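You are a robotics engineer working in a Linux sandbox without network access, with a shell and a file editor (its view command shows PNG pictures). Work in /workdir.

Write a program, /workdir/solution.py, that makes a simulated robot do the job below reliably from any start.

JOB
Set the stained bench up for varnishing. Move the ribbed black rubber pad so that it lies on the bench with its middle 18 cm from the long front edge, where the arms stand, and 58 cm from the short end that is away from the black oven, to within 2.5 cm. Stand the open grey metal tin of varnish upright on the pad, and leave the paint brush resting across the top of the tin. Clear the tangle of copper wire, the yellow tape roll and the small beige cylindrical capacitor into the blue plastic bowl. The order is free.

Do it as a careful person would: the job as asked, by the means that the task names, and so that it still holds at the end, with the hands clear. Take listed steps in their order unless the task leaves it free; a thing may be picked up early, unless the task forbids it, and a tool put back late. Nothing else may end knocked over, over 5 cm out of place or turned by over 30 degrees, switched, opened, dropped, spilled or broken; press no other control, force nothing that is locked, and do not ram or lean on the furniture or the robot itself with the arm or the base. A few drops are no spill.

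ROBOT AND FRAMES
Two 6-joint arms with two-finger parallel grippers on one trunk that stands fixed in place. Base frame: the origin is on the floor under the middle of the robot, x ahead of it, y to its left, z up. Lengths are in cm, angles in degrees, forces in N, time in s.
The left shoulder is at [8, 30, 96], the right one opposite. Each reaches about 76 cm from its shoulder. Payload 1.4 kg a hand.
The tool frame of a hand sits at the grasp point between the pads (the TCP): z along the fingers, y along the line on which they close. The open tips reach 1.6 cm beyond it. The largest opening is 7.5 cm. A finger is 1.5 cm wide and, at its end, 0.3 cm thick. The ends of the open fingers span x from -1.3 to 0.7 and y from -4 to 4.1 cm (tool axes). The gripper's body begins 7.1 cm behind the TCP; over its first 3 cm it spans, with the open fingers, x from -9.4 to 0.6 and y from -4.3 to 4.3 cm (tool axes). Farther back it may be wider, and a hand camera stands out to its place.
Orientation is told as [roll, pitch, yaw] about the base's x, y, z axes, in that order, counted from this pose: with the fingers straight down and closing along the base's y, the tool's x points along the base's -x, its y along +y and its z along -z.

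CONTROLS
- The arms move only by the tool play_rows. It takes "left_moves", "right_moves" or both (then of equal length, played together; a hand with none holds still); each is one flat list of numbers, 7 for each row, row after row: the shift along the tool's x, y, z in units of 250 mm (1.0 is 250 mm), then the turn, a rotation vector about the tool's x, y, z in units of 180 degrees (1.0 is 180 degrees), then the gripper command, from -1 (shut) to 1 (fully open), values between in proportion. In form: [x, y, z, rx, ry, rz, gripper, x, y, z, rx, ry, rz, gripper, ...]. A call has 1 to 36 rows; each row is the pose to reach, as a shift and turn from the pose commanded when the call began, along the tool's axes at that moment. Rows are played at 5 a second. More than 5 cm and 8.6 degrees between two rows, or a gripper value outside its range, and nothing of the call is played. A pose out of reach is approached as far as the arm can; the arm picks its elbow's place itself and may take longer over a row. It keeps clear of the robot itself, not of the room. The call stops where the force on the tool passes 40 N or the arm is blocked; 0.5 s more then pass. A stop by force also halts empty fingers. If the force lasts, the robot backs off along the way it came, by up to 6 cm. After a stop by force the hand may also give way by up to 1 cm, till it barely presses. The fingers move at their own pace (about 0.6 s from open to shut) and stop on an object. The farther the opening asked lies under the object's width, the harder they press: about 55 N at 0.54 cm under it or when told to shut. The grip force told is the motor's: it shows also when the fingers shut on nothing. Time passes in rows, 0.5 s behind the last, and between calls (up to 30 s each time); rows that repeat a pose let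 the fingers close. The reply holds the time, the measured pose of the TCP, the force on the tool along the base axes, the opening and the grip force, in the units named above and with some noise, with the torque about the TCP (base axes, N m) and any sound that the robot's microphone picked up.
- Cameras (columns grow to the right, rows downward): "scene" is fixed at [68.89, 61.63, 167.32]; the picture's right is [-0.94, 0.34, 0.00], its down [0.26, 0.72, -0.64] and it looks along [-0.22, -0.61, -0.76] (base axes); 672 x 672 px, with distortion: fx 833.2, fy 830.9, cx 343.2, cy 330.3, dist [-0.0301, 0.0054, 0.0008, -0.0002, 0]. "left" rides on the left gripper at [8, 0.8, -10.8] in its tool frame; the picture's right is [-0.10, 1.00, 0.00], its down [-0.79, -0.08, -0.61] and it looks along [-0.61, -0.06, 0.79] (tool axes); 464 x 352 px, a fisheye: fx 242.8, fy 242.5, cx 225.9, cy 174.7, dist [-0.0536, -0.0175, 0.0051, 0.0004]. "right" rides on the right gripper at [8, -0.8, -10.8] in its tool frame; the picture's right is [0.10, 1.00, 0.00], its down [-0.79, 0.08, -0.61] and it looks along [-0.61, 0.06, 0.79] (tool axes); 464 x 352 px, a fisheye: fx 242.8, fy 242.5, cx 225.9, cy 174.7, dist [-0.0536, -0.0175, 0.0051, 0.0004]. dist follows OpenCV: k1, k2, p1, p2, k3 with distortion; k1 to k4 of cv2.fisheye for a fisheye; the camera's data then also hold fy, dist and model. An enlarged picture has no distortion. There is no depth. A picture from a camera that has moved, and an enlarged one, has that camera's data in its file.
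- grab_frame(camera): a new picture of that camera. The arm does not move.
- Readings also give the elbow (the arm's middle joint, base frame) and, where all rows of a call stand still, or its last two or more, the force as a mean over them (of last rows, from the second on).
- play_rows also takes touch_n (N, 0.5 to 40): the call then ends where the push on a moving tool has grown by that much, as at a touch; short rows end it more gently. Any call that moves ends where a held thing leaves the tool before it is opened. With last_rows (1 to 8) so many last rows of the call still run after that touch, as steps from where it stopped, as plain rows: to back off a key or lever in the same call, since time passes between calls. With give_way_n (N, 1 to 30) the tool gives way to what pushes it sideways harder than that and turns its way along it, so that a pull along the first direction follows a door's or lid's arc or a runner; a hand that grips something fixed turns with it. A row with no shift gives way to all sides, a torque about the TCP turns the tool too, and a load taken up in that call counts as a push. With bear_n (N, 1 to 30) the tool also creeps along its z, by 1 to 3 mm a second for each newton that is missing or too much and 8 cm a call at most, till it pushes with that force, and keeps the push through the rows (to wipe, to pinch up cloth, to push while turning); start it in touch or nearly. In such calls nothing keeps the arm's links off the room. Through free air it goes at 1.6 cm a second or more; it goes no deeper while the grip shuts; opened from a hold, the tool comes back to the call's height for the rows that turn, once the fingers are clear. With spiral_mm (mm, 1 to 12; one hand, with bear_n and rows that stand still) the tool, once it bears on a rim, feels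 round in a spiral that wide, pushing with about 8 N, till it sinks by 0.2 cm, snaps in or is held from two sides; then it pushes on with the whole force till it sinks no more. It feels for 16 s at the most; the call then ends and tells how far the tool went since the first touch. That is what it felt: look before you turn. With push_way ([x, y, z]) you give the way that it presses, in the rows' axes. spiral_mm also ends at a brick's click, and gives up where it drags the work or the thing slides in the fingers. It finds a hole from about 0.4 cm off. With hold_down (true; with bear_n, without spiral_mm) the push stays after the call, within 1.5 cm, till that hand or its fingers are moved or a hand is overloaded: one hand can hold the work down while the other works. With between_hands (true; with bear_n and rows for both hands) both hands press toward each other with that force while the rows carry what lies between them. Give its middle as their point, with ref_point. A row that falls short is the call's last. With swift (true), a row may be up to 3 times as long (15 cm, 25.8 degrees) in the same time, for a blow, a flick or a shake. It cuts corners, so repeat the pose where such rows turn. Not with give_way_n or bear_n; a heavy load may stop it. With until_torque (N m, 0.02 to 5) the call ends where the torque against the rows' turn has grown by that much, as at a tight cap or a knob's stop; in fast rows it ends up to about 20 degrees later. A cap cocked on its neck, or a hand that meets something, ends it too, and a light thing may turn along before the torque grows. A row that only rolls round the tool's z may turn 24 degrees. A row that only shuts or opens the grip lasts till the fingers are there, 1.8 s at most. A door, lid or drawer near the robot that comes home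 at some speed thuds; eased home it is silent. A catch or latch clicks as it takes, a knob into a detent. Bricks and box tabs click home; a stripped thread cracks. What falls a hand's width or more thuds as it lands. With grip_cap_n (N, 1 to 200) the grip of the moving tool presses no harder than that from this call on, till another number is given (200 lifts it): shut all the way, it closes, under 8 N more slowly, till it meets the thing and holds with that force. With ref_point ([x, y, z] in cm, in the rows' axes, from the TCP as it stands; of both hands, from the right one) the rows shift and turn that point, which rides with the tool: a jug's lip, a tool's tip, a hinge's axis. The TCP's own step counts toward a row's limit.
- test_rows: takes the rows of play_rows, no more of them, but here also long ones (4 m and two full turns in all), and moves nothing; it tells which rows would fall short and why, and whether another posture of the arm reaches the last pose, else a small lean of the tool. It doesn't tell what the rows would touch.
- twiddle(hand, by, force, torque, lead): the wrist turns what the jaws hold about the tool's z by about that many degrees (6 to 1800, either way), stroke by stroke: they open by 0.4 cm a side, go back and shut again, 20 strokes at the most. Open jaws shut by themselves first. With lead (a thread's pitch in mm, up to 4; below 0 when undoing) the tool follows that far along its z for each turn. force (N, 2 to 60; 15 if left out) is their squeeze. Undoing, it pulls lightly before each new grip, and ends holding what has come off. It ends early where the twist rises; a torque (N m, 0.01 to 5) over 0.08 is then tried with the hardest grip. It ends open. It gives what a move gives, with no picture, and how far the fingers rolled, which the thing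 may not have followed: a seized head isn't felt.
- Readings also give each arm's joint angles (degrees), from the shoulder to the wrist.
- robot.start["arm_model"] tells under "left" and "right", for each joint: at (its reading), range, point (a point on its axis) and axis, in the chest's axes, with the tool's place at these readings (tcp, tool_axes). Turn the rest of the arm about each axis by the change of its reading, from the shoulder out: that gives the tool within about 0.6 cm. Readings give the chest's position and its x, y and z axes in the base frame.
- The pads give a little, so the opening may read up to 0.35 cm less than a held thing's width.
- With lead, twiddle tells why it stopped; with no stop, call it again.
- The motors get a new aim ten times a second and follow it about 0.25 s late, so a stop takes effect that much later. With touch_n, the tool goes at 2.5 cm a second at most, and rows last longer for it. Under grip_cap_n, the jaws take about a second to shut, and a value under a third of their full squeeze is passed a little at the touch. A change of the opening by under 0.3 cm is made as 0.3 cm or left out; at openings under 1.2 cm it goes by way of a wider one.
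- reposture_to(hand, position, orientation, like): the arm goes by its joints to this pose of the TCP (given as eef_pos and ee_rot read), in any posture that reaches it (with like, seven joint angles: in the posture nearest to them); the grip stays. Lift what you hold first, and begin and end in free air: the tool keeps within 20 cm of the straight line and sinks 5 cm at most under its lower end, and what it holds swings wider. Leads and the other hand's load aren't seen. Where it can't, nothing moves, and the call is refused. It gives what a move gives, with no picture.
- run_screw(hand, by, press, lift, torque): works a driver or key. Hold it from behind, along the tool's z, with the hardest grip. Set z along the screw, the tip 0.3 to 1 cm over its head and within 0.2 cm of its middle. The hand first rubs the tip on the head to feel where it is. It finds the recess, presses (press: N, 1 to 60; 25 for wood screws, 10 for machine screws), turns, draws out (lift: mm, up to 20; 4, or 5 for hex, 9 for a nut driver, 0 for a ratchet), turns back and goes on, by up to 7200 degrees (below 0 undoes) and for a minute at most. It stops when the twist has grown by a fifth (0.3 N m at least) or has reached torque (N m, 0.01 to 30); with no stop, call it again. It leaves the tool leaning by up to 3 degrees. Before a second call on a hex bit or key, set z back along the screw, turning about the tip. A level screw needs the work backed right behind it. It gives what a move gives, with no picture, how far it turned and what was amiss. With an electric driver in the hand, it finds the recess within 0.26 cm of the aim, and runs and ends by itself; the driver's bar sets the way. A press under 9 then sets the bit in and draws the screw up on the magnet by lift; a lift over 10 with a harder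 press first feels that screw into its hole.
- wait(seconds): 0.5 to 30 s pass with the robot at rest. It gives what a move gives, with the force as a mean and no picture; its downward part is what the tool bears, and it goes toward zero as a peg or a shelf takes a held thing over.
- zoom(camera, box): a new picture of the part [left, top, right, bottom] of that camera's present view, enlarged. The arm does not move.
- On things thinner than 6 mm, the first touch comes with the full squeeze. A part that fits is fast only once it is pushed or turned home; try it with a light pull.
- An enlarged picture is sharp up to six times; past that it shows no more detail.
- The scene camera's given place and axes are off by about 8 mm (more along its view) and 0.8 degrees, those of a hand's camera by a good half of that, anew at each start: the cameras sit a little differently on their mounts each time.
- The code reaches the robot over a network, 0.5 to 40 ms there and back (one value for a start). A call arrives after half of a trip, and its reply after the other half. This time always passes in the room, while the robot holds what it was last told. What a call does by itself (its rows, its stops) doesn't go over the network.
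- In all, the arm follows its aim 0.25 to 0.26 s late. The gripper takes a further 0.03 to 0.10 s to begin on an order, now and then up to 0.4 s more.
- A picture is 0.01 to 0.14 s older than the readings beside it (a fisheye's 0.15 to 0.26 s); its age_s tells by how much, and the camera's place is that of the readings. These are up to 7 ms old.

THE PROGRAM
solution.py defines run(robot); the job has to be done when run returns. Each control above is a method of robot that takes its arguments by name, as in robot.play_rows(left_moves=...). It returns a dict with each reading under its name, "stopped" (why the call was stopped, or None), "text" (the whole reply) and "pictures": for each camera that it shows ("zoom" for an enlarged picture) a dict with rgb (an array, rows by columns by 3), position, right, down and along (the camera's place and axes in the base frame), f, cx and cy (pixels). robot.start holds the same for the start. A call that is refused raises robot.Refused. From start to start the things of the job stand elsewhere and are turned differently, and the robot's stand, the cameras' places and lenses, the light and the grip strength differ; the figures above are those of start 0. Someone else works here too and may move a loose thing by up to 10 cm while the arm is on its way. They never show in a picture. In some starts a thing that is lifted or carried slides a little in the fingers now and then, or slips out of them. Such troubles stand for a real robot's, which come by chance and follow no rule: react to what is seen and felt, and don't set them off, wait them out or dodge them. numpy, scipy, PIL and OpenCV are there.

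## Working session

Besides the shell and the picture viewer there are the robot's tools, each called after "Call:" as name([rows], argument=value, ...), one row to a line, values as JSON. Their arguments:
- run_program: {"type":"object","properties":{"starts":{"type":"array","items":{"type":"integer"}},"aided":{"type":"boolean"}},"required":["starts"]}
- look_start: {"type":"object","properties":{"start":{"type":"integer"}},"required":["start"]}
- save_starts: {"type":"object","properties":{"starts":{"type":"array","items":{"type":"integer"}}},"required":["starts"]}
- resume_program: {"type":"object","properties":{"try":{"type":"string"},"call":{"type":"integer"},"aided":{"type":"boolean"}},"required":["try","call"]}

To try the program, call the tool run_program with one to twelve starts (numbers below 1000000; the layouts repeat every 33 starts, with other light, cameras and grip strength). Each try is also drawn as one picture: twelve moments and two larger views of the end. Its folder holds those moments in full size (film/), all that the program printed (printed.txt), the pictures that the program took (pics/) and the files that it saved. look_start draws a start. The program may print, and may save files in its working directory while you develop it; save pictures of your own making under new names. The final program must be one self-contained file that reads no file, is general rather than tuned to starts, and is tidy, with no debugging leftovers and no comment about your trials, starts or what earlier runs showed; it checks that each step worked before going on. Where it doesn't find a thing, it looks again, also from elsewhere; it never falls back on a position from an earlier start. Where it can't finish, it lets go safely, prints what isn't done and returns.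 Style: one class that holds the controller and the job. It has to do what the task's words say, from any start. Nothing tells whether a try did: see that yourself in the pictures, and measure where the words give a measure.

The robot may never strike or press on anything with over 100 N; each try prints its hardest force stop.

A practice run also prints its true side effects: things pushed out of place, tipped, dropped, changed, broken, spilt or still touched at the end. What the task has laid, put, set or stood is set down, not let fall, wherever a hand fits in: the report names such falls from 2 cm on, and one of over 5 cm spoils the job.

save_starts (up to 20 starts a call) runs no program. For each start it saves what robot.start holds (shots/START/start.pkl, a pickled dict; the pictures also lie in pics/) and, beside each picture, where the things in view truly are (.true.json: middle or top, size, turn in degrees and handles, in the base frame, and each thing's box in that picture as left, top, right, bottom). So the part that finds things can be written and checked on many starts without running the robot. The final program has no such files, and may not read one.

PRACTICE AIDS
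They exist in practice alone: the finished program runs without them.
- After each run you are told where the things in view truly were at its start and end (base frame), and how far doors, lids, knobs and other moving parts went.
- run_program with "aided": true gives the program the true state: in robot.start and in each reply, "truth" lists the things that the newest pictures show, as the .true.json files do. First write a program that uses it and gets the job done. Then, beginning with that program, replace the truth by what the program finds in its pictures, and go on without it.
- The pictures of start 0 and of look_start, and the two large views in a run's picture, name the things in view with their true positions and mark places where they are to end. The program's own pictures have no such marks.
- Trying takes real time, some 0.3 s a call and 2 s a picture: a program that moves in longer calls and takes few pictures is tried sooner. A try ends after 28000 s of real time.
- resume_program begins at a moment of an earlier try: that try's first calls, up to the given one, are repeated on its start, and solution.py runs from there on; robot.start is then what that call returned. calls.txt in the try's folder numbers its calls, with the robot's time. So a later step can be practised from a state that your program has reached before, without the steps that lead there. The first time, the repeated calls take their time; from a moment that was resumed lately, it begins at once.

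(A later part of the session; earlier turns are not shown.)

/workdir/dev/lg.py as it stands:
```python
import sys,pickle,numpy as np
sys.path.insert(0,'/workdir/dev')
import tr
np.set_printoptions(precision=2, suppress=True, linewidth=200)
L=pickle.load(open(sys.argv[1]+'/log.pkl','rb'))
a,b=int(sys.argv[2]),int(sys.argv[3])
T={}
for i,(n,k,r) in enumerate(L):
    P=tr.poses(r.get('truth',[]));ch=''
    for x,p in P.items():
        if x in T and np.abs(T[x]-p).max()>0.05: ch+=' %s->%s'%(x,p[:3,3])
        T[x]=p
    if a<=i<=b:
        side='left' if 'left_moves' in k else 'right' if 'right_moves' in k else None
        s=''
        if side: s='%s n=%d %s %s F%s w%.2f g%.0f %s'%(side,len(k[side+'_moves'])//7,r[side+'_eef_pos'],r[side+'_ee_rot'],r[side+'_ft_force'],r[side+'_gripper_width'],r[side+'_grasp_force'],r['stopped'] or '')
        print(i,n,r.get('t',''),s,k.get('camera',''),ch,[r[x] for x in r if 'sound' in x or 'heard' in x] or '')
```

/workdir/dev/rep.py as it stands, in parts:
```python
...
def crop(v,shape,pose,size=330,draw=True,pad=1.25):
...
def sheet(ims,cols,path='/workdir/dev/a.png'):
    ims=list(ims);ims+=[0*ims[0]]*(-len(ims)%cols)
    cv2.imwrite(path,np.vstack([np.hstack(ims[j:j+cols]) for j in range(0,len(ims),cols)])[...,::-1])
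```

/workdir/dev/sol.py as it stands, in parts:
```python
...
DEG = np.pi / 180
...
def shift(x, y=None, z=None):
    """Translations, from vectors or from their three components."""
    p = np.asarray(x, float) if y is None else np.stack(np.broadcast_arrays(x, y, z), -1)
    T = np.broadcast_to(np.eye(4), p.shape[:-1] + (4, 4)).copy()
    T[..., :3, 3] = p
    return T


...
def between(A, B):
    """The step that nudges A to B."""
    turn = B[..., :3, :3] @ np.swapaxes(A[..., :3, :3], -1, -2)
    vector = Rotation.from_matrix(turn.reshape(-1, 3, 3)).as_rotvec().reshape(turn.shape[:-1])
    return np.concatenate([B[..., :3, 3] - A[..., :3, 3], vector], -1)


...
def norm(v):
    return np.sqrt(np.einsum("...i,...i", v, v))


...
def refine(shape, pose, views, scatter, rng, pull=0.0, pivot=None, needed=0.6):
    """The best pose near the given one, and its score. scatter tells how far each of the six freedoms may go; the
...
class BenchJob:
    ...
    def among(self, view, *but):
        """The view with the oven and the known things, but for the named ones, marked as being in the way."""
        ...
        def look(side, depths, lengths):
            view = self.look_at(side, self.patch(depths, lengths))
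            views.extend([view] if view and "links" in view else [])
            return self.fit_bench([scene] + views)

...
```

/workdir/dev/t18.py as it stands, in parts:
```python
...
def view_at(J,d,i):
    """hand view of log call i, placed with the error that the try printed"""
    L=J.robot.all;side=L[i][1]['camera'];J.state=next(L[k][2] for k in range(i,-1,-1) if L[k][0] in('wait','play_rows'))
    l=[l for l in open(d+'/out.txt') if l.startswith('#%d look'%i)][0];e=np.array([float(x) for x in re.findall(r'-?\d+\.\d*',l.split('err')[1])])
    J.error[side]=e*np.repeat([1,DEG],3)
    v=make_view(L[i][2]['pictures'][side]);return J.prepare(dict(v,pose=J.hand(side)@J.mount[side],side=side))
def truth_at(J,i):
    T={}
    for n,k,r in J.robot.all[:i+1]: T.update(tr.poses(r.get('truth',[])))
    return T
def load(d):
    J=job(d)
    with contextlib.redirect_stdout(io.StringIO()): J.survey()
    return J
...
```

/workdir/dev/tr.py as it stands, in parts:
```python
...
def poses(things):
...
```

```bash
cd /workdir && python dev/lg.py runs/021_start12 359 379 | cut -c1-200; python dev/lg.py runs/021_start12 405 416 | cut -c1-200; grep -n "brush" runs/021_start14/out.txt | cut -c1-170 | head; cat dev/tr.py
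```

```text
359 grab_frame   left  
360 play_rows 568.3 left n=8 [56.99, 6.48, 105.25] [-20.4, -40.5, 6.7] F[6.3, -2.9, 3.7] w7.50 g0    
361 wait 569.3    
362 grab_frame   left  
363 play_rows 570.4 left n=1 [57.27, 6.48, 103.97] [-20.4, -40.2, 6.8] F[7.3, -3.3, 3.8] w7.50 g0    
364 play_rows 571.1 left n=1 [57.37, 6.52, 104.02] [-20.6, -40.4, 7.0] F[-1.1, -0.1, -2.1] w7.50 g0    
365 play_rows 571.8 left n=1 [57.46, 6.49, 104.71] [-21.6, -41.7, 7.7] F[9.7, -4.4, 5.3] w7.50 g0    
366 play_rows 572.6 left n=1 [57.29, 6.53, 104.72] [-21.5, -41.4, 7.3] F[0.4, -0.6, -0.4] w7.50 g0    
367 play_rows 573.3 left n=1 [57.29, 6.57, 104.8] [-21.5, -41.4, 7.3] F[-1.5, 0.1, -1.1] w7.50 g0    
368 play_rows 574.3 left n=1 [57.34, 6.59, 105.09] [-21.6, -41.6, 7.6] F[4.1, -1.1, 2.4] w7.50 g0    
369 play_rows 575.0 left n=1 [57.34, 6.55, 104.86] [-21.5, -41.4, 7.5] F[1.6, -0.7, 1.6] w7.50 g0    
370 play_rows 575.8 left n=1 [57.35, 6.55, 104.47] [-21.3, -41.1, 7.3] F[1.4, -1.2, 2.0] w7.50 g0    
371 play_rows 577.7 left n=7 [58.15, 6.25, 102.37] [-21.4, -41.3, 7.4] F[4.3, -2.4, 4.2] w7.50 g0    
372 play_rows 578.5 left n=1 [58.13, 6.2, 102.0] [-21.1, -40.9, 7.3] F[-4.1, 2.6, -1.1] w7.50 g0    
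373 play_rows 579.2 left n=1 [58.29, 6.21, 101.95] [-21.1, -41.0, 7.3] F[-8.1, 3.1, -3.4] w7.50 g0    
374 play_rows 580.0 left n=1 [58.29, 6.21, 102.02] [-21.2, -41.0, 7.3] F[-6.3, 1.4, -2.0] w7.50 g0    
375 play_rows 582.3 left n=7 [58.59, 6.08, 102.65] [-22.4, -41.7, 8.1] F[-6.5, 2.2, -2.6] w0.00 g40    brush->[56.1  4.2 98.5] 
376 play_rows 584.3 left n=4 [58.38, 6.11, 102.13] [-21.8, -40.9, 7.6] F[-3.9, 1.8, -0.9] w7.50 g0    brush->[56.1  4.1 98.6] 
377 play_rows 587.2 left n=11 [55.72, 7.11, 109.46] [-22.2, -41.0, 7.7] F[-10.8, 4.9, -7.6] w7.50 g0    brush->[56.1  4.1 98.5] 
378 play_rows 588.2 left n=2 [55.74, 7.18, 109.55] [-22.2, -41.0, 7.8] F[-6.1, 3.2, -3.9] w7.50 g0    
379 play_rows 592.7 left n=19 [6.02, 48.64, 107.68] [0.0, -29.1, 89.9] F[0.2, -0.8, -4.2] w7.50 g0    
405 play_rows 611.4 left n=1 [56.95, 3.96, 105.21] [-21.0, -41.2, -2.8] F[-9.0, 4.7, -5.3] w7.50 g0    
406 wait 612.4    
407 grab_frame   left  
408 play_rows 613.5 left n=1 [57.16, 3.74, 103.97] [-21.0, -40.6, -3.1] F[8.3, -3.9, 4.2] w7.50 g0    
409 play_rows 614.2 left n=1 [57.13, 3.73, 103.72] [-20.9, -40.5, -3.2] F[4.6, -1.5, 0.4] w7.50 g0    
410 play_rows 615.0 left n=1 [57.07, 3.82, 104.5] [-21.2, -41.3, -3.1] F[-1.0, 1.3, -2.5] w7.50 g0    
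411 play_rows 616.9 left n=7 [57.78, 3.44, 103.32] [-21.7, -42.3, -2.8] F[1.0, -0.9, 1.6] w7.50 g0    
412 play_rows 617.7 left n=1 [57.89, 3.4, 102.31] [-21.3, -41.9, -3.2] F[0.7, -1.1, 1.7] w7.50 g0    
413 play_rows 620.2 left n=7 [58.04, 3.25, 102.7] [-21.8, -42.5, -2.9] F[-1.3, 0.6, -0.3] w0.00 g41    tin->[57.7  5.4 90.6] brush->[55.4  1.8 97.8] 
414 play_rows 622.1 left n=4 [57.91, 3.3, 102.36] [-21.4, -41.9, -3.1] F[3.3, -1.5, 2.0] w7.50 g0    tin->[57.8  6.3 91.4] brush->[55.5  3.1 98.3] 
415 play_rows 624.9 left n=11 [54.16, 5.23, 107.81] [-20.9, -41.2, -3.6] F[0.6, -0.7, -2.8] w7.50 g0    tin->[57.8  6.2 91.4] brush->[55.4  3.2 98.3] 
416 play_rows 625.9 left n=2 [54.16, 5.2, 107.81] [-20.9, -41.2, -3.6] F[0.2, 0.2, -2.5] w7.50 g0    
7:#13 search brush 0.25 brush [60.77 50.58 90.  ] 1.8s
29:   brush [ 0.47 -0.02  0.  ] 0
97:#149 track brush 2.27 0.12 terr [1.72 0.1  0.  ]
108:#170 track brush 2.24 0.15 terr [ 0.49 -0.17  0.  ]
127:#204 PLAN brush tin () 4.7 left at [ 3.84 -0.28  2.66] lean 44 q [  9.  50.  53.  50. -39. -62.] spare 3.0 0.1s
129:#208 track brush 0.23 0.19 terr [ 0.53 -0.04  0.  ]
132:#212 track brush 0.24 0.13 terr [0.52 0.15 0.  ]
135:#217 Setback: the fingers did not get the brush
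145:   brush [0.44 0.06 0.  ] 360
148:#238 PLAN brush tin ()  0.0s
import numpy as np
NAMES={'copper wire wad':'wad','yellow tape roll':'tape','spent capacitor':'capacitor','rubber pad':'pad','varnish tin':'tin','paint brush':'brush','blue fan canopy':'bowl','canopy blue':'bowl'}
def mk(x,y,z,a):
    T=np.eye(4);T[:3,3]=x,y,z;T[:2,:2]=[[np.cos(a),-np.sin(a)],[np.sin(a),np.cos(a)]];return T
def poses(things):
    out={}
    for t in things:
        if t['name']=='varnishing bench top':
            a=np.radians(t['yaw']+90);R=np.array([[np.cos(a),-np.sin(a)],[np.sin(a),np.cos(a)]])
            out['bench']=mk(*(np.array(t['top'][:2])+R@[-32.5,75]),90,a)
        n=NAMES.get(t['name'])
        if n:
            c=t.get('centre',t.get('top'));z=t['foot_top_z'][0] if 'foot_top_z' in t else 90
            out[n]=mk(c[0],c[1],z,np.radians(t.get('yaw',0)))
    return out
```

```bash
cd /workdir && awk '/^#1[6-9][0-9]|^#2[0-8][0-9]/' runs/021_start7/out.txt | grep -v "PLAN.*  0\.[0-9]s$" | cut -c1-150 | grep -v STROKE | head -70; python dev/lg.py runs/021_start7 0 400 | grep -- "->" | grep "tin->\|pad->" | awk '{print $1,$2,$(NF-3),$(NF-2),$(NF-1),$NF}' | tr '\n' ';' | cut -c1-2500
```

```text
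#163 look right cam [ 56. -20.  96.] 14/14  err [ 0.12  0.03 -0.36] [ 0.29  0.32 -1.74]
#163 fit_held 0 [0. 0. 0.] [0. 0. 0.]
#163 place 1.3 [ 53.14 -13.35  90.72] lean 46 tilt 0 low 90.4 room 2.1
#166 look right cam [ 34. -14.  97.] 64/65  err [ 0.19 -0.23 -0.11] [-0.19 -0.47 -1.62]
#167 fit_held 0 [0. 0. 0.] [0. 0. 0.]
#178 look right cam [ 32. -13.  99.] 54/55  err [ 0.2  -0.26 -0.09] [-0.16 -0.55 -1.6 ]
#178 track pad 0.18 0.26 terr [0.14 0.01 0.  ]
#178 PLAN tin pad () 9.7 left at [-2.51 -3.57  7.07] lean 72 q [-21.  64.  37.   7.  17.   7.] spare 1.1 0.0s
#183 look left cam [ 59.  11. 100.] 0/0 NOT REGISTERED err [-0.06  0.05  0.13] [-0.62  0.73 -0.71]
#183 track tin None -0.01 terr [0.24 0.03 0.  ]
#183 Setback: the tin is not where it was
#186 INSPECT
#199 look right cam [ 57. -41. 118.] 30/31  err [-0.04  0.14 -0.14] [ 0.28  1.19 -1.66]
#199 in bowl {'capacitor', 'wad', 'tape'}
#199 PLAN tin pad () 9.9 left at [1.12 4.22 7.07] lean 72 q [-20.  65.  36.   7. -11.  -3.] spare 1.0 0.0s
#204 look left cam [ 59.  11. 100.] 0/0 NOT REGISTERED err [-0.06  0.05  0.13] [-0.62  0.73 -0.71]
#204 track tin None -0.01 terr [0.24 0.03 0.  ]
#204 Setback: the tin is not where it was
#207 INSPECT
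#217 PLAN tin pad () 10.8 left at [0.37 4.35 7.07] lean 72 q [-23.  65.  35.   8. -23.  -7.] spare 0.9 0.0s
#221 look left cam [57.  9. 99.] 0/0 NOT REGISTERED err [-0.06  0.05  0.13] [-0.62  0.73 -0.71]
#221 track tin None -0.03 terr [0.23 0.03 0.  ]
#221 Setback: the tin is not where it was
#224 INSPECT
#234 PLAN tin pad () 11.1 left at [-1.85 -3.95  7.07] lean 72 q [-24.  65.  35.   7.   5.   2.] spare 0.9 0.0s
#238 look left cam [ 58.   9. 100.] 0/0 NOT REGISTERED err [-0.06  0.05  0.13] [-0.62  0.73 -0.71]
#238 track tin 0.43 0.04 terr [-0.04 -0.31  0.  ]
#242 look left cam [59.  7. 96.] 0/0 NOT REGISTERED err [-0.06  0.05  0.13] [-0.62  0.73 -0.71]
#242 track tin 0.35 0.04 terr [-0.06 -0.66  0.  ]
#260 look left cam [61.  6. 96.] 0/0 NOT REGISTERED err [-0.06  0.05  0.13] [-0.62  0.73 -0.71]
#260 fit_held 1.5617665953059192 [-1.08 -0.48  0.3 ] [ 0.24 -5.78 -1.18]
#260 place 2.6 [ 53.37 -13.17  95.05] lean 66 tilt 0 low 91.4 room 3.1
#263 look left cam [42. -7. 97.] 0/0 NOT REGISTERED err [-0.06  0.05  0.13] [-0.62  0.73 -0.71]
#264 fit_held 0 [0. 0. 0.] [0. 0. 0.]
#264 track pad 10.99 0.09 terr [ 0.   -3.96  0.  ]
#264 Setback: the pad has been moved
#264 place 4.2 [44.11  2.62 93.65] lean 66 tilt 0 low 90.0 room 1.7
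#267 look left cam [31.  7. 97.] 0/0 NOT REGISTERED err [-0.06  0.05  0.13] [-0.62  0.73 -0.71]
#268 fit_held 0 [0. 0. 0.] [0. 0. 0.]
#278 look left cam [29. 10. 98.] 0/0 NOT REGISTERED err [-0.06  0.05  0.13] [-0.62  0.73 -0.71]
#278 track tin None -0.11 terr [ 1.19 -0.68  0.  ]
#278 Setback: the tin is not where it was set down
#281 INSPECT
131 play_rows 79.2 -20.3 90. ];132 play_rows 75. -20.7 90. ];133 play_rows 74.9 -20.8 90. ];142 play_rows 75. -20.7 90. ];143 play_rows 74.1 -20.9 90. ];144 play_rows 74. -20.9 90. ];157 play_rows 74.1 -20.8 90. ];158 play_rows pad->[ 73.3 -20.9 90.7];159 play_rows pad->[ 73.5 -20.8 91.3];160 play_rows pad->[ 73.8 -20.8 91.2];161 play_rows 73.8 -20.8 92. ];164 play_rows pad->[ 52.3 -13.8 92.4];168 play_rows pad->[ 52.3 -13.7 92.1];169 play_rows 52.6 -13.5 91. ];170 play_rows 52.7 -13.4 91. ];171 play_rows 53. -13.2 90. ];173 play_rows 53.1 -13.2 90. ];246 play_rows tin->[73.4 3.3 90. ];248 play_rows tin->[73.3 3.3 90. ];249 play_rows tin->[73.1 3.2 90. ];250 play_rows g56 tin->[73. 2.8 89.9];251 play_rows tin->[71.9 3.2 90. ];252 play_rows g56 tin->[72.2 3. 90.6];253 play_rows g56 tin->[72.8 2.9 90.9];254 play_rows g56 tin->[73. 2.7 91.2];255 play_rows tin->[72.8 2.8 91. ];257 play_rows g56 tin->[72.9 2.8 91.4];258 play_rows g56 tin->[73. 2.7 91.9];261 play_rows 53.6 -11.3 91. ];265 play_rows tin->[43.1 3.2 91. ];269 play_rows g56 tin->[43.2 3.1 90.7];270 play_rows g56 tin->[43.7 2.8 90.5];271 play_rows g56 tin->[44.3 2.5 89.9];273 play_rows tin->[44.5 2.3 90. ];275 play_rows tin->[44.6 2.5 90. ];276 play_rows tin->[43.5 2.7 90. ];309 play_rows 50. -17.5 90. ];310 play_rows pad->[ 49.2 -17.7 90.9];311 play_rows pad->[ 49.7 -17.6 91.8];312 play_rows pad->[ 49.8 -17.5 91.9];315 play_rows pad->[ 52.6 -13.7 93.2];319 play_rows 52.7 -13.6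 92. ];320 play_rows 52.8 -13.4 91. ];321 play_rows 53. -13.3 90. ];341 play_rows tin->[43.7 2.4 90. ];342 play_rows g56 tin->[43.2 1.9 91.3];343 play_rows g56 tin->[43.5 2.2 92.3];344 wait 530.2 tin->[43.5 2.2 92.4];346 play_rows tin->[ 52.2 -13. 93.8];350 play_rows tin->[ 52.5 -13.3 91.8];351 play_rows tin->[ 53. -13.3 91.9];352 play_rows tin->[ 53. -13.3 92.1];353 play_rows tin->[ 53.1 -13.3 92.2];354 play_rows tin->[ 53.3 -13.2 92.8];355 play_rows tin->[ 53.1 -13.3 92.7];357 play_rows tin->[ 53. -13.3 92.7];359 play_rows tin->[ 53.2 -13.3 91.3];363 play_rows tin->[ 53.3 -13.1 91.4];
```

```bash
cd /workdir && sed -n '/PLAN tape/,/#90/p' runs/021_start5/out.txt | cut -c1-160 | head -48; python dev/lg.py runs/021_start5 40 54 | cut -c1-160
```

```text
#33 PLAN tape bowl () 4.3 right at [-0.46  0.08  1.92] lean 20 q [  63.   45.   63.   64.   19. -107.] spare 3.3 8.6s
#33 PLAN wad bowl () 5.6 right at [-0.16  0.    1.65] lean 25 q [40. 33. 79. 41. -5. -7.] spare 8.1 5.6s
#33 PLAN capacitor bowl () 3.8 right at [-0.22 -0.59  4.01] lean 40 q [63. 44. 61. 32. -5. -4.] spare 4.3 11.9s
#33 PLAN pad bench () 1.5 left at [ 1.93 -0.    1.94] lean 28 q [-21.  40.  65.  51.  -9. -20.] spare 5.1 0.4s
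#37 look right cam [ 34. -10. 104.] 97/99  err [ 0.1  -0.62  0.3 ] [-2.22  0.99  1.02]
#37 track wad 6.91 -0.35 terr [0.54 0.48 0.  ]
#37 PLAN tape bowl () 4.6 right at [-0.15 -0.4   1.94] lean 28 q [ 51.  38.  71.  42.  -9. -16.] spare 6.3 8.2s
#37 PLAN wad bowl () 5.0 right at [-0.16  0.    1.65] lean 25 q [ 32.  29.  84.  41.  -9. -17.] spare 9.4 4.1s
#37 PLAN capacitor bowl () 3.6 right at [-0.34 -0.59  3.98] lean 43 q [65. 42. 66. 27.  4.  4.] spare 5.2 13.2s
#37 PLAN pad bench () 1.5 left at [ 1.93 -0.    1.94] lean 28 q [-21.  40.  65.  51.  -9. -20.] spare 5.1 0.4s
#41 look right cam [ 37. -16. 104.] 88/95  err [ 0.07 -0.51  0.34] [-1.91  1.16  0.78]
#41 track wad 0.21 0.12 terr [0.41 0.32 0.  ]
     settle [-0.05  0.06 -0.52] -> [-0.01  0.04 -0.08] 0.1 deg 1 trim [-0.05  0.05 -0.16] F [1.6, 0.0, 2.2] w 5.01
#45 look right cam [ 37. -16. 101.] 93/98  err [ 0.13 -0.57  0.41] [-1.89  1.16  0.71]
#45 track wad 0.03 0.42 terr [0.39 0.29 0.  ]
     settle [-0.05  0.12 -0.35] -> [-0.01  0.08 -0.16] 0.3 deg 1 trim [-0.1   0.16 -0.48] F [0.5, -0.1, 2.0] w 5.01
     settle [ 0.03  0.14 -0.89] -> [ 0.04  0.08 -0.71] 0.2 deg 5 trim [ 0.04  0.63 -2.5 ] F [-8.0, -6.6, 9.6] w 5.01
#53 Setback: the fingers did not come down round the wad
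#56 INSPECT
#66 search capacitor 0.12 capacitor [32.32 22.9  90.  ] 2.2s
goal err [ 0.62 -0.63  0.  ] length 94.5
   bowl [0.17 0.5  0.  ] 
   tape [0.51 0.2  0.  ] 
   tin [0.01 0.12 0.  ] 
   pad [0.25 0.26 0.  ] 0
   brush [-0.27  0.23  0.1 ] 0
   wad [0.27 0.1  0.  ] 198
   capacitor [0.62 0.1  0.  ] 
#66 PLAN tape bowl () 4.9 right at [-0.28 -0.33  1.94] lean 28 q [52. 37. 73. 40.  1.  3.] spare 6.7 8.0s
#66 PLAN wad bowl () 6.3 right at [-0.13  0.    1.66] lean 22 q [ 31.  32.  79.  49. -14. -33.] spare 8.0 4.9s
#66 PLAN capacitor bowl () 4.0 right at [-0.34 -0.59  3.98] lean 43 q [65. 42. 65. 27.  4.  4.] spare 5.2 12.9s
#66 PLAN pad bench () 1.4 left at [ 1.93 -0.    1.94] lean 28 q [-21.  40.  65.  51.  -9. -20.] spare 5.1 0.3s
#70 look right cam [ 40. -18. 105.] 68/71  err [ 0.28 -0.68  0.43] [-1.74  1.33  0.78]
#70 track wad 0.20 0.08 terr [0.31 0.3  0.  ]
     settle [-0.14  0.11 -0.9 ] -> [ 0.01 -0.07 -0.11] 0.4 deg 1 trim [-0.13  0.1  -0.51] F [2.5, 1.8, 2.4] w 5.01
#74 look right cam [ 41. -17. 102.] 74/79  err [ 0.32 -0.68  0.5 ] [-1.72  1.18  0.83]
#74 track wad 0.15 0.19 terr [0.16 0.32 0.  ]
     settle [-0.    0.01 -0.14] -> [-0.    0.01 -0.14] 0.3 deg 0 trim [-0.13  0.1  -0.51] F [0.1, -0.5, 1.5] w 5.01
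     settle [ 0.01  0.06 -0.91] -> [ 0.01  0.05 -0.75] 0.3 deg 5 trim [-0.05  0.41 -2.5 ] F [-5.7, -5.7, 9.6] w 5.01
#81 Setback: the fingers did not come down round the wad
#84 INSPECT
#94 search capacitor 0.11 capacitor [32.32 22.89 90.  ] 2.1s
goal err [ 0.62 -0.63  0.  ] length 94.5
   bowl [0.2  0.48 0.  ] 
   tape [0.5  0.21 0.  ] 
   tin [0.02 0.12 0.  ] 
   pad [0.23 0.15 0.  ] 0
   brush [-0.26  0.22  0.1 ] 0
40 wait 124.0    
41 grab_frame   right  
42 play_rows 127.4 right n=8 [44.23, -5.26, 95.25] [0.4, -27.2, 51.0] F[2.4, 1.4, 2.1] w5.01 g0    
43 play_rows 128.2 right n=1 [44.19, -5.24, 94.81] [0.3, -27.2, 51.2] F[1.6, 0.0, 2.2] w5.01 g0    
44 wait 129.2    
45 grab_frame   right  
46 play_rows 130.4 right n=2 [44.29, -5.11, 94.04] [0.1, -27.6, 51.3] F[0.0, -1.0, 1.4] w5.01 g0    
47 play_rows 131.2 right n=1 [44.25, -5.07, 93.85] [0.1, -27.5, 51.4] F[0.5, -0.1, 2.0] w5.01 g0    
48 play_rows 133.1 right n=7 [44.54, -4.7, 92.14] [0.1, -27.6, 51.6] F[0.2, -0.9, 6.1] w5.01 g0    
49 play_rows 133.9 right n=1 [44.55, -4.67, 92.05] [0.1, -27.5, 51.5] F[0.3, -2.2, 10.0] w5.01 g0    
50 play_rows 134.6 right n=1 [44.54, -4.66, 92.01] [0.1, -27.5, 51.5] F[-1.4, -3.0, 11.3] w5.01 g0    
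51 play_rows 135.4 right n=1 [44.54, -4.65, 91.99] [0.1, -27.6, 51.5] F[0.0, -2.7, 14.7] w5.01 g0    
52 play_rows 136.1 right n=1 [44.53, -4.66, 91.98] [0.2, -27.4, 51.5] F[-6.2, -6.2, 10.7] w5.01 g0    
53 play_rows 136.9 right n=1 [44.53, -4.64, 91.96] [0.4, -27.0, 51.4] F[-8.0, -6.6, 9.6] w5.01 g0    
54 play_rows 139.8 right n=12 [43.49, -5.51, 96.29] [1.5, -24.3, 50.8] F[-0.8, 0.6, -2.3] w5.01 g0    
```

```bash
cd /workdir && python dev/lg.py runs/021_start7 250 262 | cut -c1-160; cat dev/rep.py; cat > dev/t33.py <<'E'
from t18 import *
d='runs/021_start7';J=load(d);ims=[]
for i in (183,238,242,278):
    T=truth_at(J,i);J.things={n:(n,T[n]) for n in ('tin','pad','bowl')};v=view_at(J,d,i);v=J.among(v,'tin');P=shift(.24,0,0)@T['tin']
    for sc in ([.6,.6,0,0,0,0],[.6,.6,.6,0,0,0],[.6,.6,.6,2*DEG,2*DEG,0]):
        Q,r=refine('tin',P,[v],sc,J.rng);print(i,between(P,Q),'%.2f'%r)
    ims.append(crop(v,'tin',Q,330,pad=2.2))
sheet(ims,4)
E
cd dev && cd .. && PYTHONPATH=dev python dev/t33.py
```

```text
250 play_rows 417.9 left n=6 [71.52, -1.35, 97.67] [2.1, -72.3, -31.2] F[4.7, -2.2, 3.7] w0.97 g56    tin->[73.   2.8 89.9] 
251 play_rows 420.4 left n=10 [70.41, -1.01, 97.58] [0.5, -67.8, -30.0] F[-3.9, 1.3, -1.3] w0.86 g57    tin->[71.9  3.2 90. ] 
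252 play_rows 421.6 left n=2 [70.71, -1.03, 98.27] [-0.6, -68.8, -28.6] F[-14.7, 6.8, -3.1] w0.86 g56    tin->[72.2  3.  90.6] 
253 play_rows 422.6 left n=2 [71.16, -1.21, 98.92] [0.8, -70.9, -29.7] F[-7.4, 3.0, -3.3] w0.86 g56    tin->[72.8  2.9 90.9] 
254 play_rows 423.3 left n=1 [71.43, -1.15, 99.33] [1.2, -72.0, -30.2] F[-1.0, 0.8, -2.3] w0.86 g56    tin->[73.   2.7 91.2] 
255 play_rows 424.0 left n=1 [71.12, -1.2, 99.27] [1.8, -72.2, -30.8] F[16.3, -7.6, -0.6] w0.86 g56    tin->[72.8  2.8 91. ] 
256 play_rows 424.7 left n=1 [71.21, -0.99, 99.17] [2.1, -72.1, -31.1] F[-6.4, 3.0, -4.0] w0.86 g56    
257 play_rows 425.4 left n=1 [71.16, -1.24, 99.58] [2.5, -72.5, -31.6] F[-3.9, 1.7, -2.9] w0.86 g56    tin->[72.9  2.8 91.4] 
258 play_rows 426.1 left n=1 [71.23, -1.22, 100.14] [2.7, -73.1, -31.8] F[-3.7, 2.4, -2.9] w0.86 g56    tin->[73.   2.7 91.9] 
259 wait 427.1    
260 grab_frame   left  
261 play_rows 433.4 left n=27 [51.72, -15.63, 99.09] [8.1, -63.0, -41.0] F[-0.2, 2.4, -4.5] w0.86 g56    pad->[ 50.  -17.6  90. ] tin->[ 53.6 -11.3  91. ] 
262 wait 434.4    
"""offline replay of a logged try: pictures in order, moves skipped"""
import sys;sys.path.insert(0,'/workdir/dev')
import sol,pickle,tr,dbg,numpy as np,cv2
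from sol import *
np.set_printoptions(precision=2, suppress=True, linewidth=200)
class Rob:
    Refused=Exception
    def __init__(s,d):
        s.all=pickle.load(open(d+'/log.pkl','rb'));s.i=0;s.start=s.all[0][2];s.state=s.start;s.truth=tr.poses(s.start.get('truth',[]))
        for n,k,r in s.all[:45]:
            for a,b in tr.poses(r.get('truth',[])).items(): s.truth.setdefault(a,b)
    @property
    def log(s): return s.all[:s.i+1]
    def skip(s):
        while s.i+1<len(s.all) and s.all[s.i+1][0] in('play_rows','wait'): s.i+=1;s.state=s.all[s.i][2]
        return s.state
    def wait(s,**k): return s.skip()
    def pic(s,**k):
        s.skip();s.i+=1;n,k,r=s.all[s.i];s.truth.update(tr.poses(r.get('truth',[])));return r
    grab_frame=zoom=pic
    def peek(s):
        s.skip();return s.all[s.i+1][1].get('camera') if s.i+1<len(s.all) else None
D=dbg.wrap(vars(sol))
class Rep(D):
    quiet=False
    def park(s,side): s.state=s.robot.skip()
    def look_at(s,side,*a,**k):
        if s.robot.peek()!=side: return None
        return s.hand_look(side)
    def find_all(s,views,names=THINGS):
        s.views=views
        if s.use_truth:
            for n in names: s.things[n]=(n,s.robot.truth[n])
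            for n in names: s.things[n]=(n,s.fit(n,n,s.things[n][1],[s.among(v,n) for v in views],1.2)[0])
        else: super().find_all(views)
def job(d,use_truth=True):
    J=Rep(Rob(d));J.use_truth=use_truth;return J
def rgb(v):
    c=v['colours'];L,a,b=c[...,0],c[...,1],c[...,2];g=L-(a-b)/3
    return np.clip(np.exp(np.stack([g+a,g,g-b],-1))*[200,180,160]-8,0,255).astype(np.uint8)
def crop(v,shape,pose,size=330,draw=True,pad=1.25):
    rows=SHAPES[shape]['marks'];P=apply(pose,rows[:,:3]);px=project(v,P)
    c=(px.min(0)+px.max(0))/2;h=np.ptp(px,axis=0).max()/2*pad+4;k=size/2/h
    M=np.array([[k,0,size/2-k*c[0]],[0,k,size/2-k*c[1]]])
    if 'rgb' not in v['cache']: v['cache']['rgb']=rgb(v)
    im=cv2.warpAffine(v['cache']['rgb'],M,(size,size),flags=cv2.INTER_CUBIC)
    eye=apply(inverse(pose),v['pose'][None,:3,3])[0]
    f=np.sum((eye-rows[:,:3])*rows[:,6:9],1)>0;o=np.sum((eye-rows[:,:3])*rows[:,9:12],1)>0
    act=(f!=o)|(f&(rows[:,13]==1))|(rows[:,13]==2)
    free=sample(v['free'],px,cv2.INTER_NEAREST)>norm(P-v['pose'][:3,3])
    if draw:
        for p,fr in zip(px[act]@M[:,:2].T+M[:,2],free[act]): cv2.circle(im,(int(p[0]*4),int(p[1]*4)),5,(0,255,0) if fr else (255,0,0),-1,cv2.LINE_AA,2)
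        a,b=evidence(shape,pose[None],v,.14)
        cv2.putText(im,'%.2f/%.2f'%(a[0]/max(b[0],1e-3),b[0]),(3,16),0,.55,(255,255,0),1,cv2.LINE_AA)
    return im
def sheet(ims,cols,path='/workdir/dev/a.png'):
    ims=list(ims);ims+=[0*ims[0]]*(-len(ims)%cols)
    cv2.imwrite(path,np.vstack([np.hstack(ims[j:j+cols]) for j in range(0,len(ims),cols)])[...,::-1])Traceback (most recent call last):
  File "/workdir/dev/t33.py", line 1, in <module>
    from t18 import *
  File "/workdir/dev/t18.py", line 2, in <module>
    from rep import *
  File "/workdir/dev/rep.py", line 3, in <module>
    import sol,pickle,tr,dbg,numpy as np,cv2
  File "/workdir/dev/sol.py", line 11, in <module>
    import cv2
ModuleNotFoundError: No module named 'cv2'
```

View /workdir/dev/a.png

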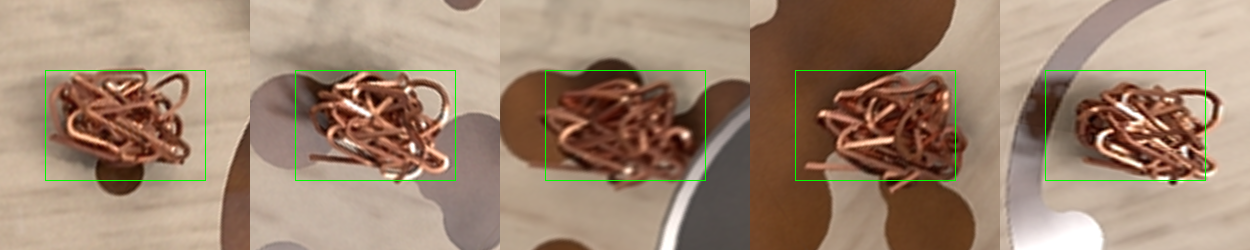

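```bash
cd /workdir && python dev/t33.py
```

```text
183 [-0.4  -0.39  0.    0.    0.    0.  ] 0.49
183 [-0.14 -0.5   0.74  0.    0.    0.  ] 0.73
183 [-0.19 -0.58  0.73 -0.01  0.01 -0.  ] 0.74
238 [-0.41 -0.24  0.    0.    0.    0.  ] 0.53
238 [-0.23 -0.36  0.76  0.    0.    0.  ] 0.73
238 [-0.13 -0.46  0.78 -0.01  0.01  0.  ] 0.74
242 [-0.23 -0.64  0.    0.    0.    0.  ] 0.54
242 [-0.21 -0.68  0.72  0.    0.    0.  ] 0.73
242 [-0.15 -0.76  0.81 -0.03 -0.03 -0.  ] 0.74
278 [-0.41 -0.38  0.    0.    0.    0.  ] 0.39
278 [-0.18 -0.49  0.64  0.    0.    0.  ] 0.68
278 [-0.28 -0.51  0.72 -0.02  0.   -0.  ] 0.70
```

View /workdir/dev/a.png

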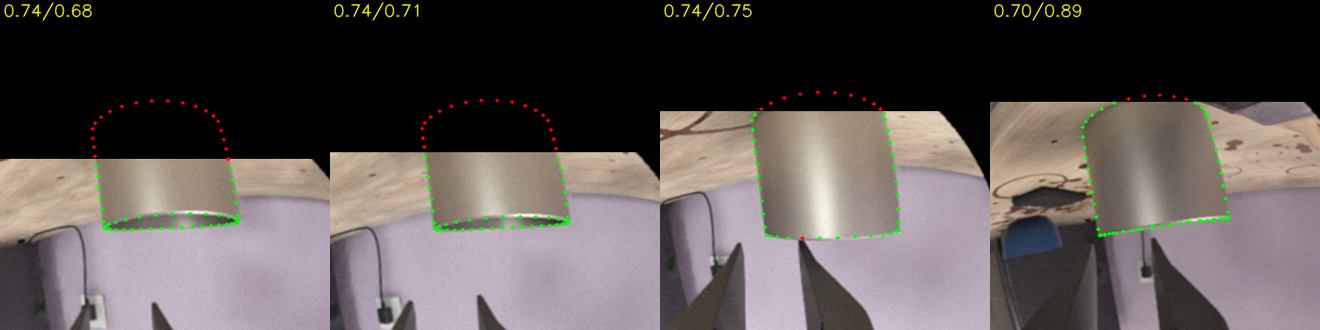

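```bash
cd /workdir && grep -n "look left\|STROKE\|track pad\|Setback\|goal err" runs/021_start30/out.txt | cut -c1-170 | head -42; python dev/lg.py runs/021_start30 0 260 | grep "pad->" | cut -c1-200; grep -m1 "rubber pad" -A0 runs/021_start30/printed.txt | head -1
```

```text
10:#16 look left cam [ 52.  30. 119.] 73/76  err [ 1.11 -1.8   1.71] [ 0.27 -6.63 -0.75]
12:#19 look left cam [ 46.  41. 126.] 137/146  err [ 1.06 -1.75  1.25] [ 1.99 -7.25 -0.99]
14:#22 look left cam [ 49.  49. 119.] 108/114  err [ 1.17 -1.56  1.24] [ 3.11 -6.88 -0.93]
16:#25 look left cam [ 48.  19. 126.] 93/95  err [ 0.15 -2.46  1.37] [-1.93 -6.88 -0.84]
23:goal err [ 0.51 -0.3   0.  ] length 94.5
87:#127 STROKE () inf None
88:#127 STROKE ({'brush', 'tin'},) 16.4 (array([ 5.27, -2.58]), 'lean 62 spare 1.6')
90:#132 look left cam [ 43.  22. 107.] 60/64  err [-0.14 -0.41  1.31] [ 0.61 -7.25 -0.24]
93:#135 look left cam [ 43.  22. 104.] 64/67  err [-0.08 -0.56  1.34] [ 0.7  -7.26 -0.5 ]
98:#146 look left cam [ 44.  22. 103.] 67/71  err [-0.1  -0.32  1.35] [ 0.82 -7.11 -0.31]
101:#149 look left cam [ 45.  31. 104.] 58/58  err [-0.07 -0.15  1.34] [ 1.95 -6.95 -0.47]
105:#160 look left cam [ 44.  30. 105.] 65/67  err [0.02 0.12 1.45] [ 1.88 -6.95 -0.2 ]
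112:#160 STROKE () 14.2 (array([ 5.03, -2.52]), 'lean 60 spare 1.5')
113:#164 look left cam [ 62.   6. 102.] 98/102  err [-2.06 -0.23  2.22] [-0.02 -6.43  0.53]
114:#164 track pad 0.19 0.29 terr [ 0.46 -0.    0.  ]
115:#164 STROKE () inf None
116:#164 STROKE ({'brush', 'tin'},) inf None
117:#164 Setback: the pad is out of reach
121:#188 look left cam [ 52.  -1. 118.] 43/43  err [-2.71 -0.68  2.18] [-4.4  -5.29 -0.07]
124:goal err [ 0.51 -0.3   0.  ] length 94.5
137:#188 STROKE () inf None
138:#188 STROKE ({'brush', 'tin'},) inf None
139:#188 Setback: the pad is out of reach
143:#212 look left cam [ 50.   6. 123.] 59/59  err [-2.36 -0.91  2.43] [-3.46 -5.45 -0.13]
146:goal err [ 0.51 -0.3   0.  ] length 94.5
159:#212 STROKE () inf None
160:#212 STROKE ({'brush', 'tin'},) inf None
161:#212 Setback: the pad is out of reach
165:#236 look left cam [ 47.   4. 126.] 52/52  err [-2.63 -0.96  2.23] [-3.94 -4.88 -0.09]
168:goal err [ 0.51 -0.3   0.  ] length 94.5
181:#236 STROKE () inf None
182:#236 STROKE ({'brush', 'tin'},) inf None
183:#236 Setback: the pad is out of reach
187:#260 look left cam [ 45.  -6. 118.] 53/53  err [-2.81 -1.12  1.8 ] [-4.32 -4.3  -0.34]
190:goal err [ 0.51 -0.3   0.  ] length 94.5
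165 play_rows 313.0 left n=4 [74.56, 13.36, 94.78] [-53.9, 2.5, 85.9] F[-1.7, 0.6, 1.0] w2.01 g0    pad->[82.1 17.  90. ] 
```

```bash
cd /workdir && cat > dev/t34.py <<'E'
import sys,glob,pickle;sys.path.insert(0,'/workdir/dev')
import tr,numpy as np,re
from scipy.spatial.transform import Rotation
for d in sorted(glob.glob('runs/01[4-9]*')+glob.glob('runs/02[01]*')):
    try: L=pickle.load(open(d+'/log.pkl','rb'))
    except Exception: continue
    errs={int(m[1]):[float(x) for x in re.findall(r'-?\d+\.\d*',m[2])] for m in re.finditer(r'#(\d+) look.*err(.*)',open(d+'/out.txt').read())}
    T={};hist=[]
    for n,k,r in L: T=dict(T,**tr.poses(r.get('truth',[])));hist.append(T)
    for i,(n,k,r) in enumerate(L):
        if k.get('grip_cap_n')==200 and i+6<len(L):
            side='left' if 'left_moves' in k else 'right';p=np.array(r[side+'_eef_pos'])
            e=errs[max(j for j in errs if j<i)]
            R=Rotation.from_rotvec(np.radians(e[3:])).as_matrix()@Rotation.from_euler('xyz',r[side+'_ee_rot'],degrees=True).as_matrix();y=R[:,1]
            w=r[side+'_gripper_width']
            if 0.3<w<1.5: continue
            name=min(('pad','brush'),key=lambda n:np.linalg.norm((hist[i-1][n][:3,3]-p)[:2]))
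            f=lambda P:(np.degrees(np.arctan2(y[1],y[0])-np.arctan2(P[1,1],P[0,1]))+90)%180-90
            print(d[5:],name,'x %.1f'%(np.linalg.inv(hist[i-1][name])@np.r_[p,1])[0],'slope %.0f skew %.0f -> %.0f -> %.0f w %.2f'%(np.degrees(np.arcsin(y[2])),f(hist[i-1][name]),f(hist[i][name]),f(hist[i+3][name]),w))
E
python dev/t34.py | awk '{s=$8<0?-$8:$8; if (s>7) print}'
```

```text
021_start14 brush x 2.7 slope -11 skew -11 -> -10 -> -18 w 0.00
021_start5 brush x 2.5 slope 0 skew 11 -> 6 -> 5 w 5.10
```

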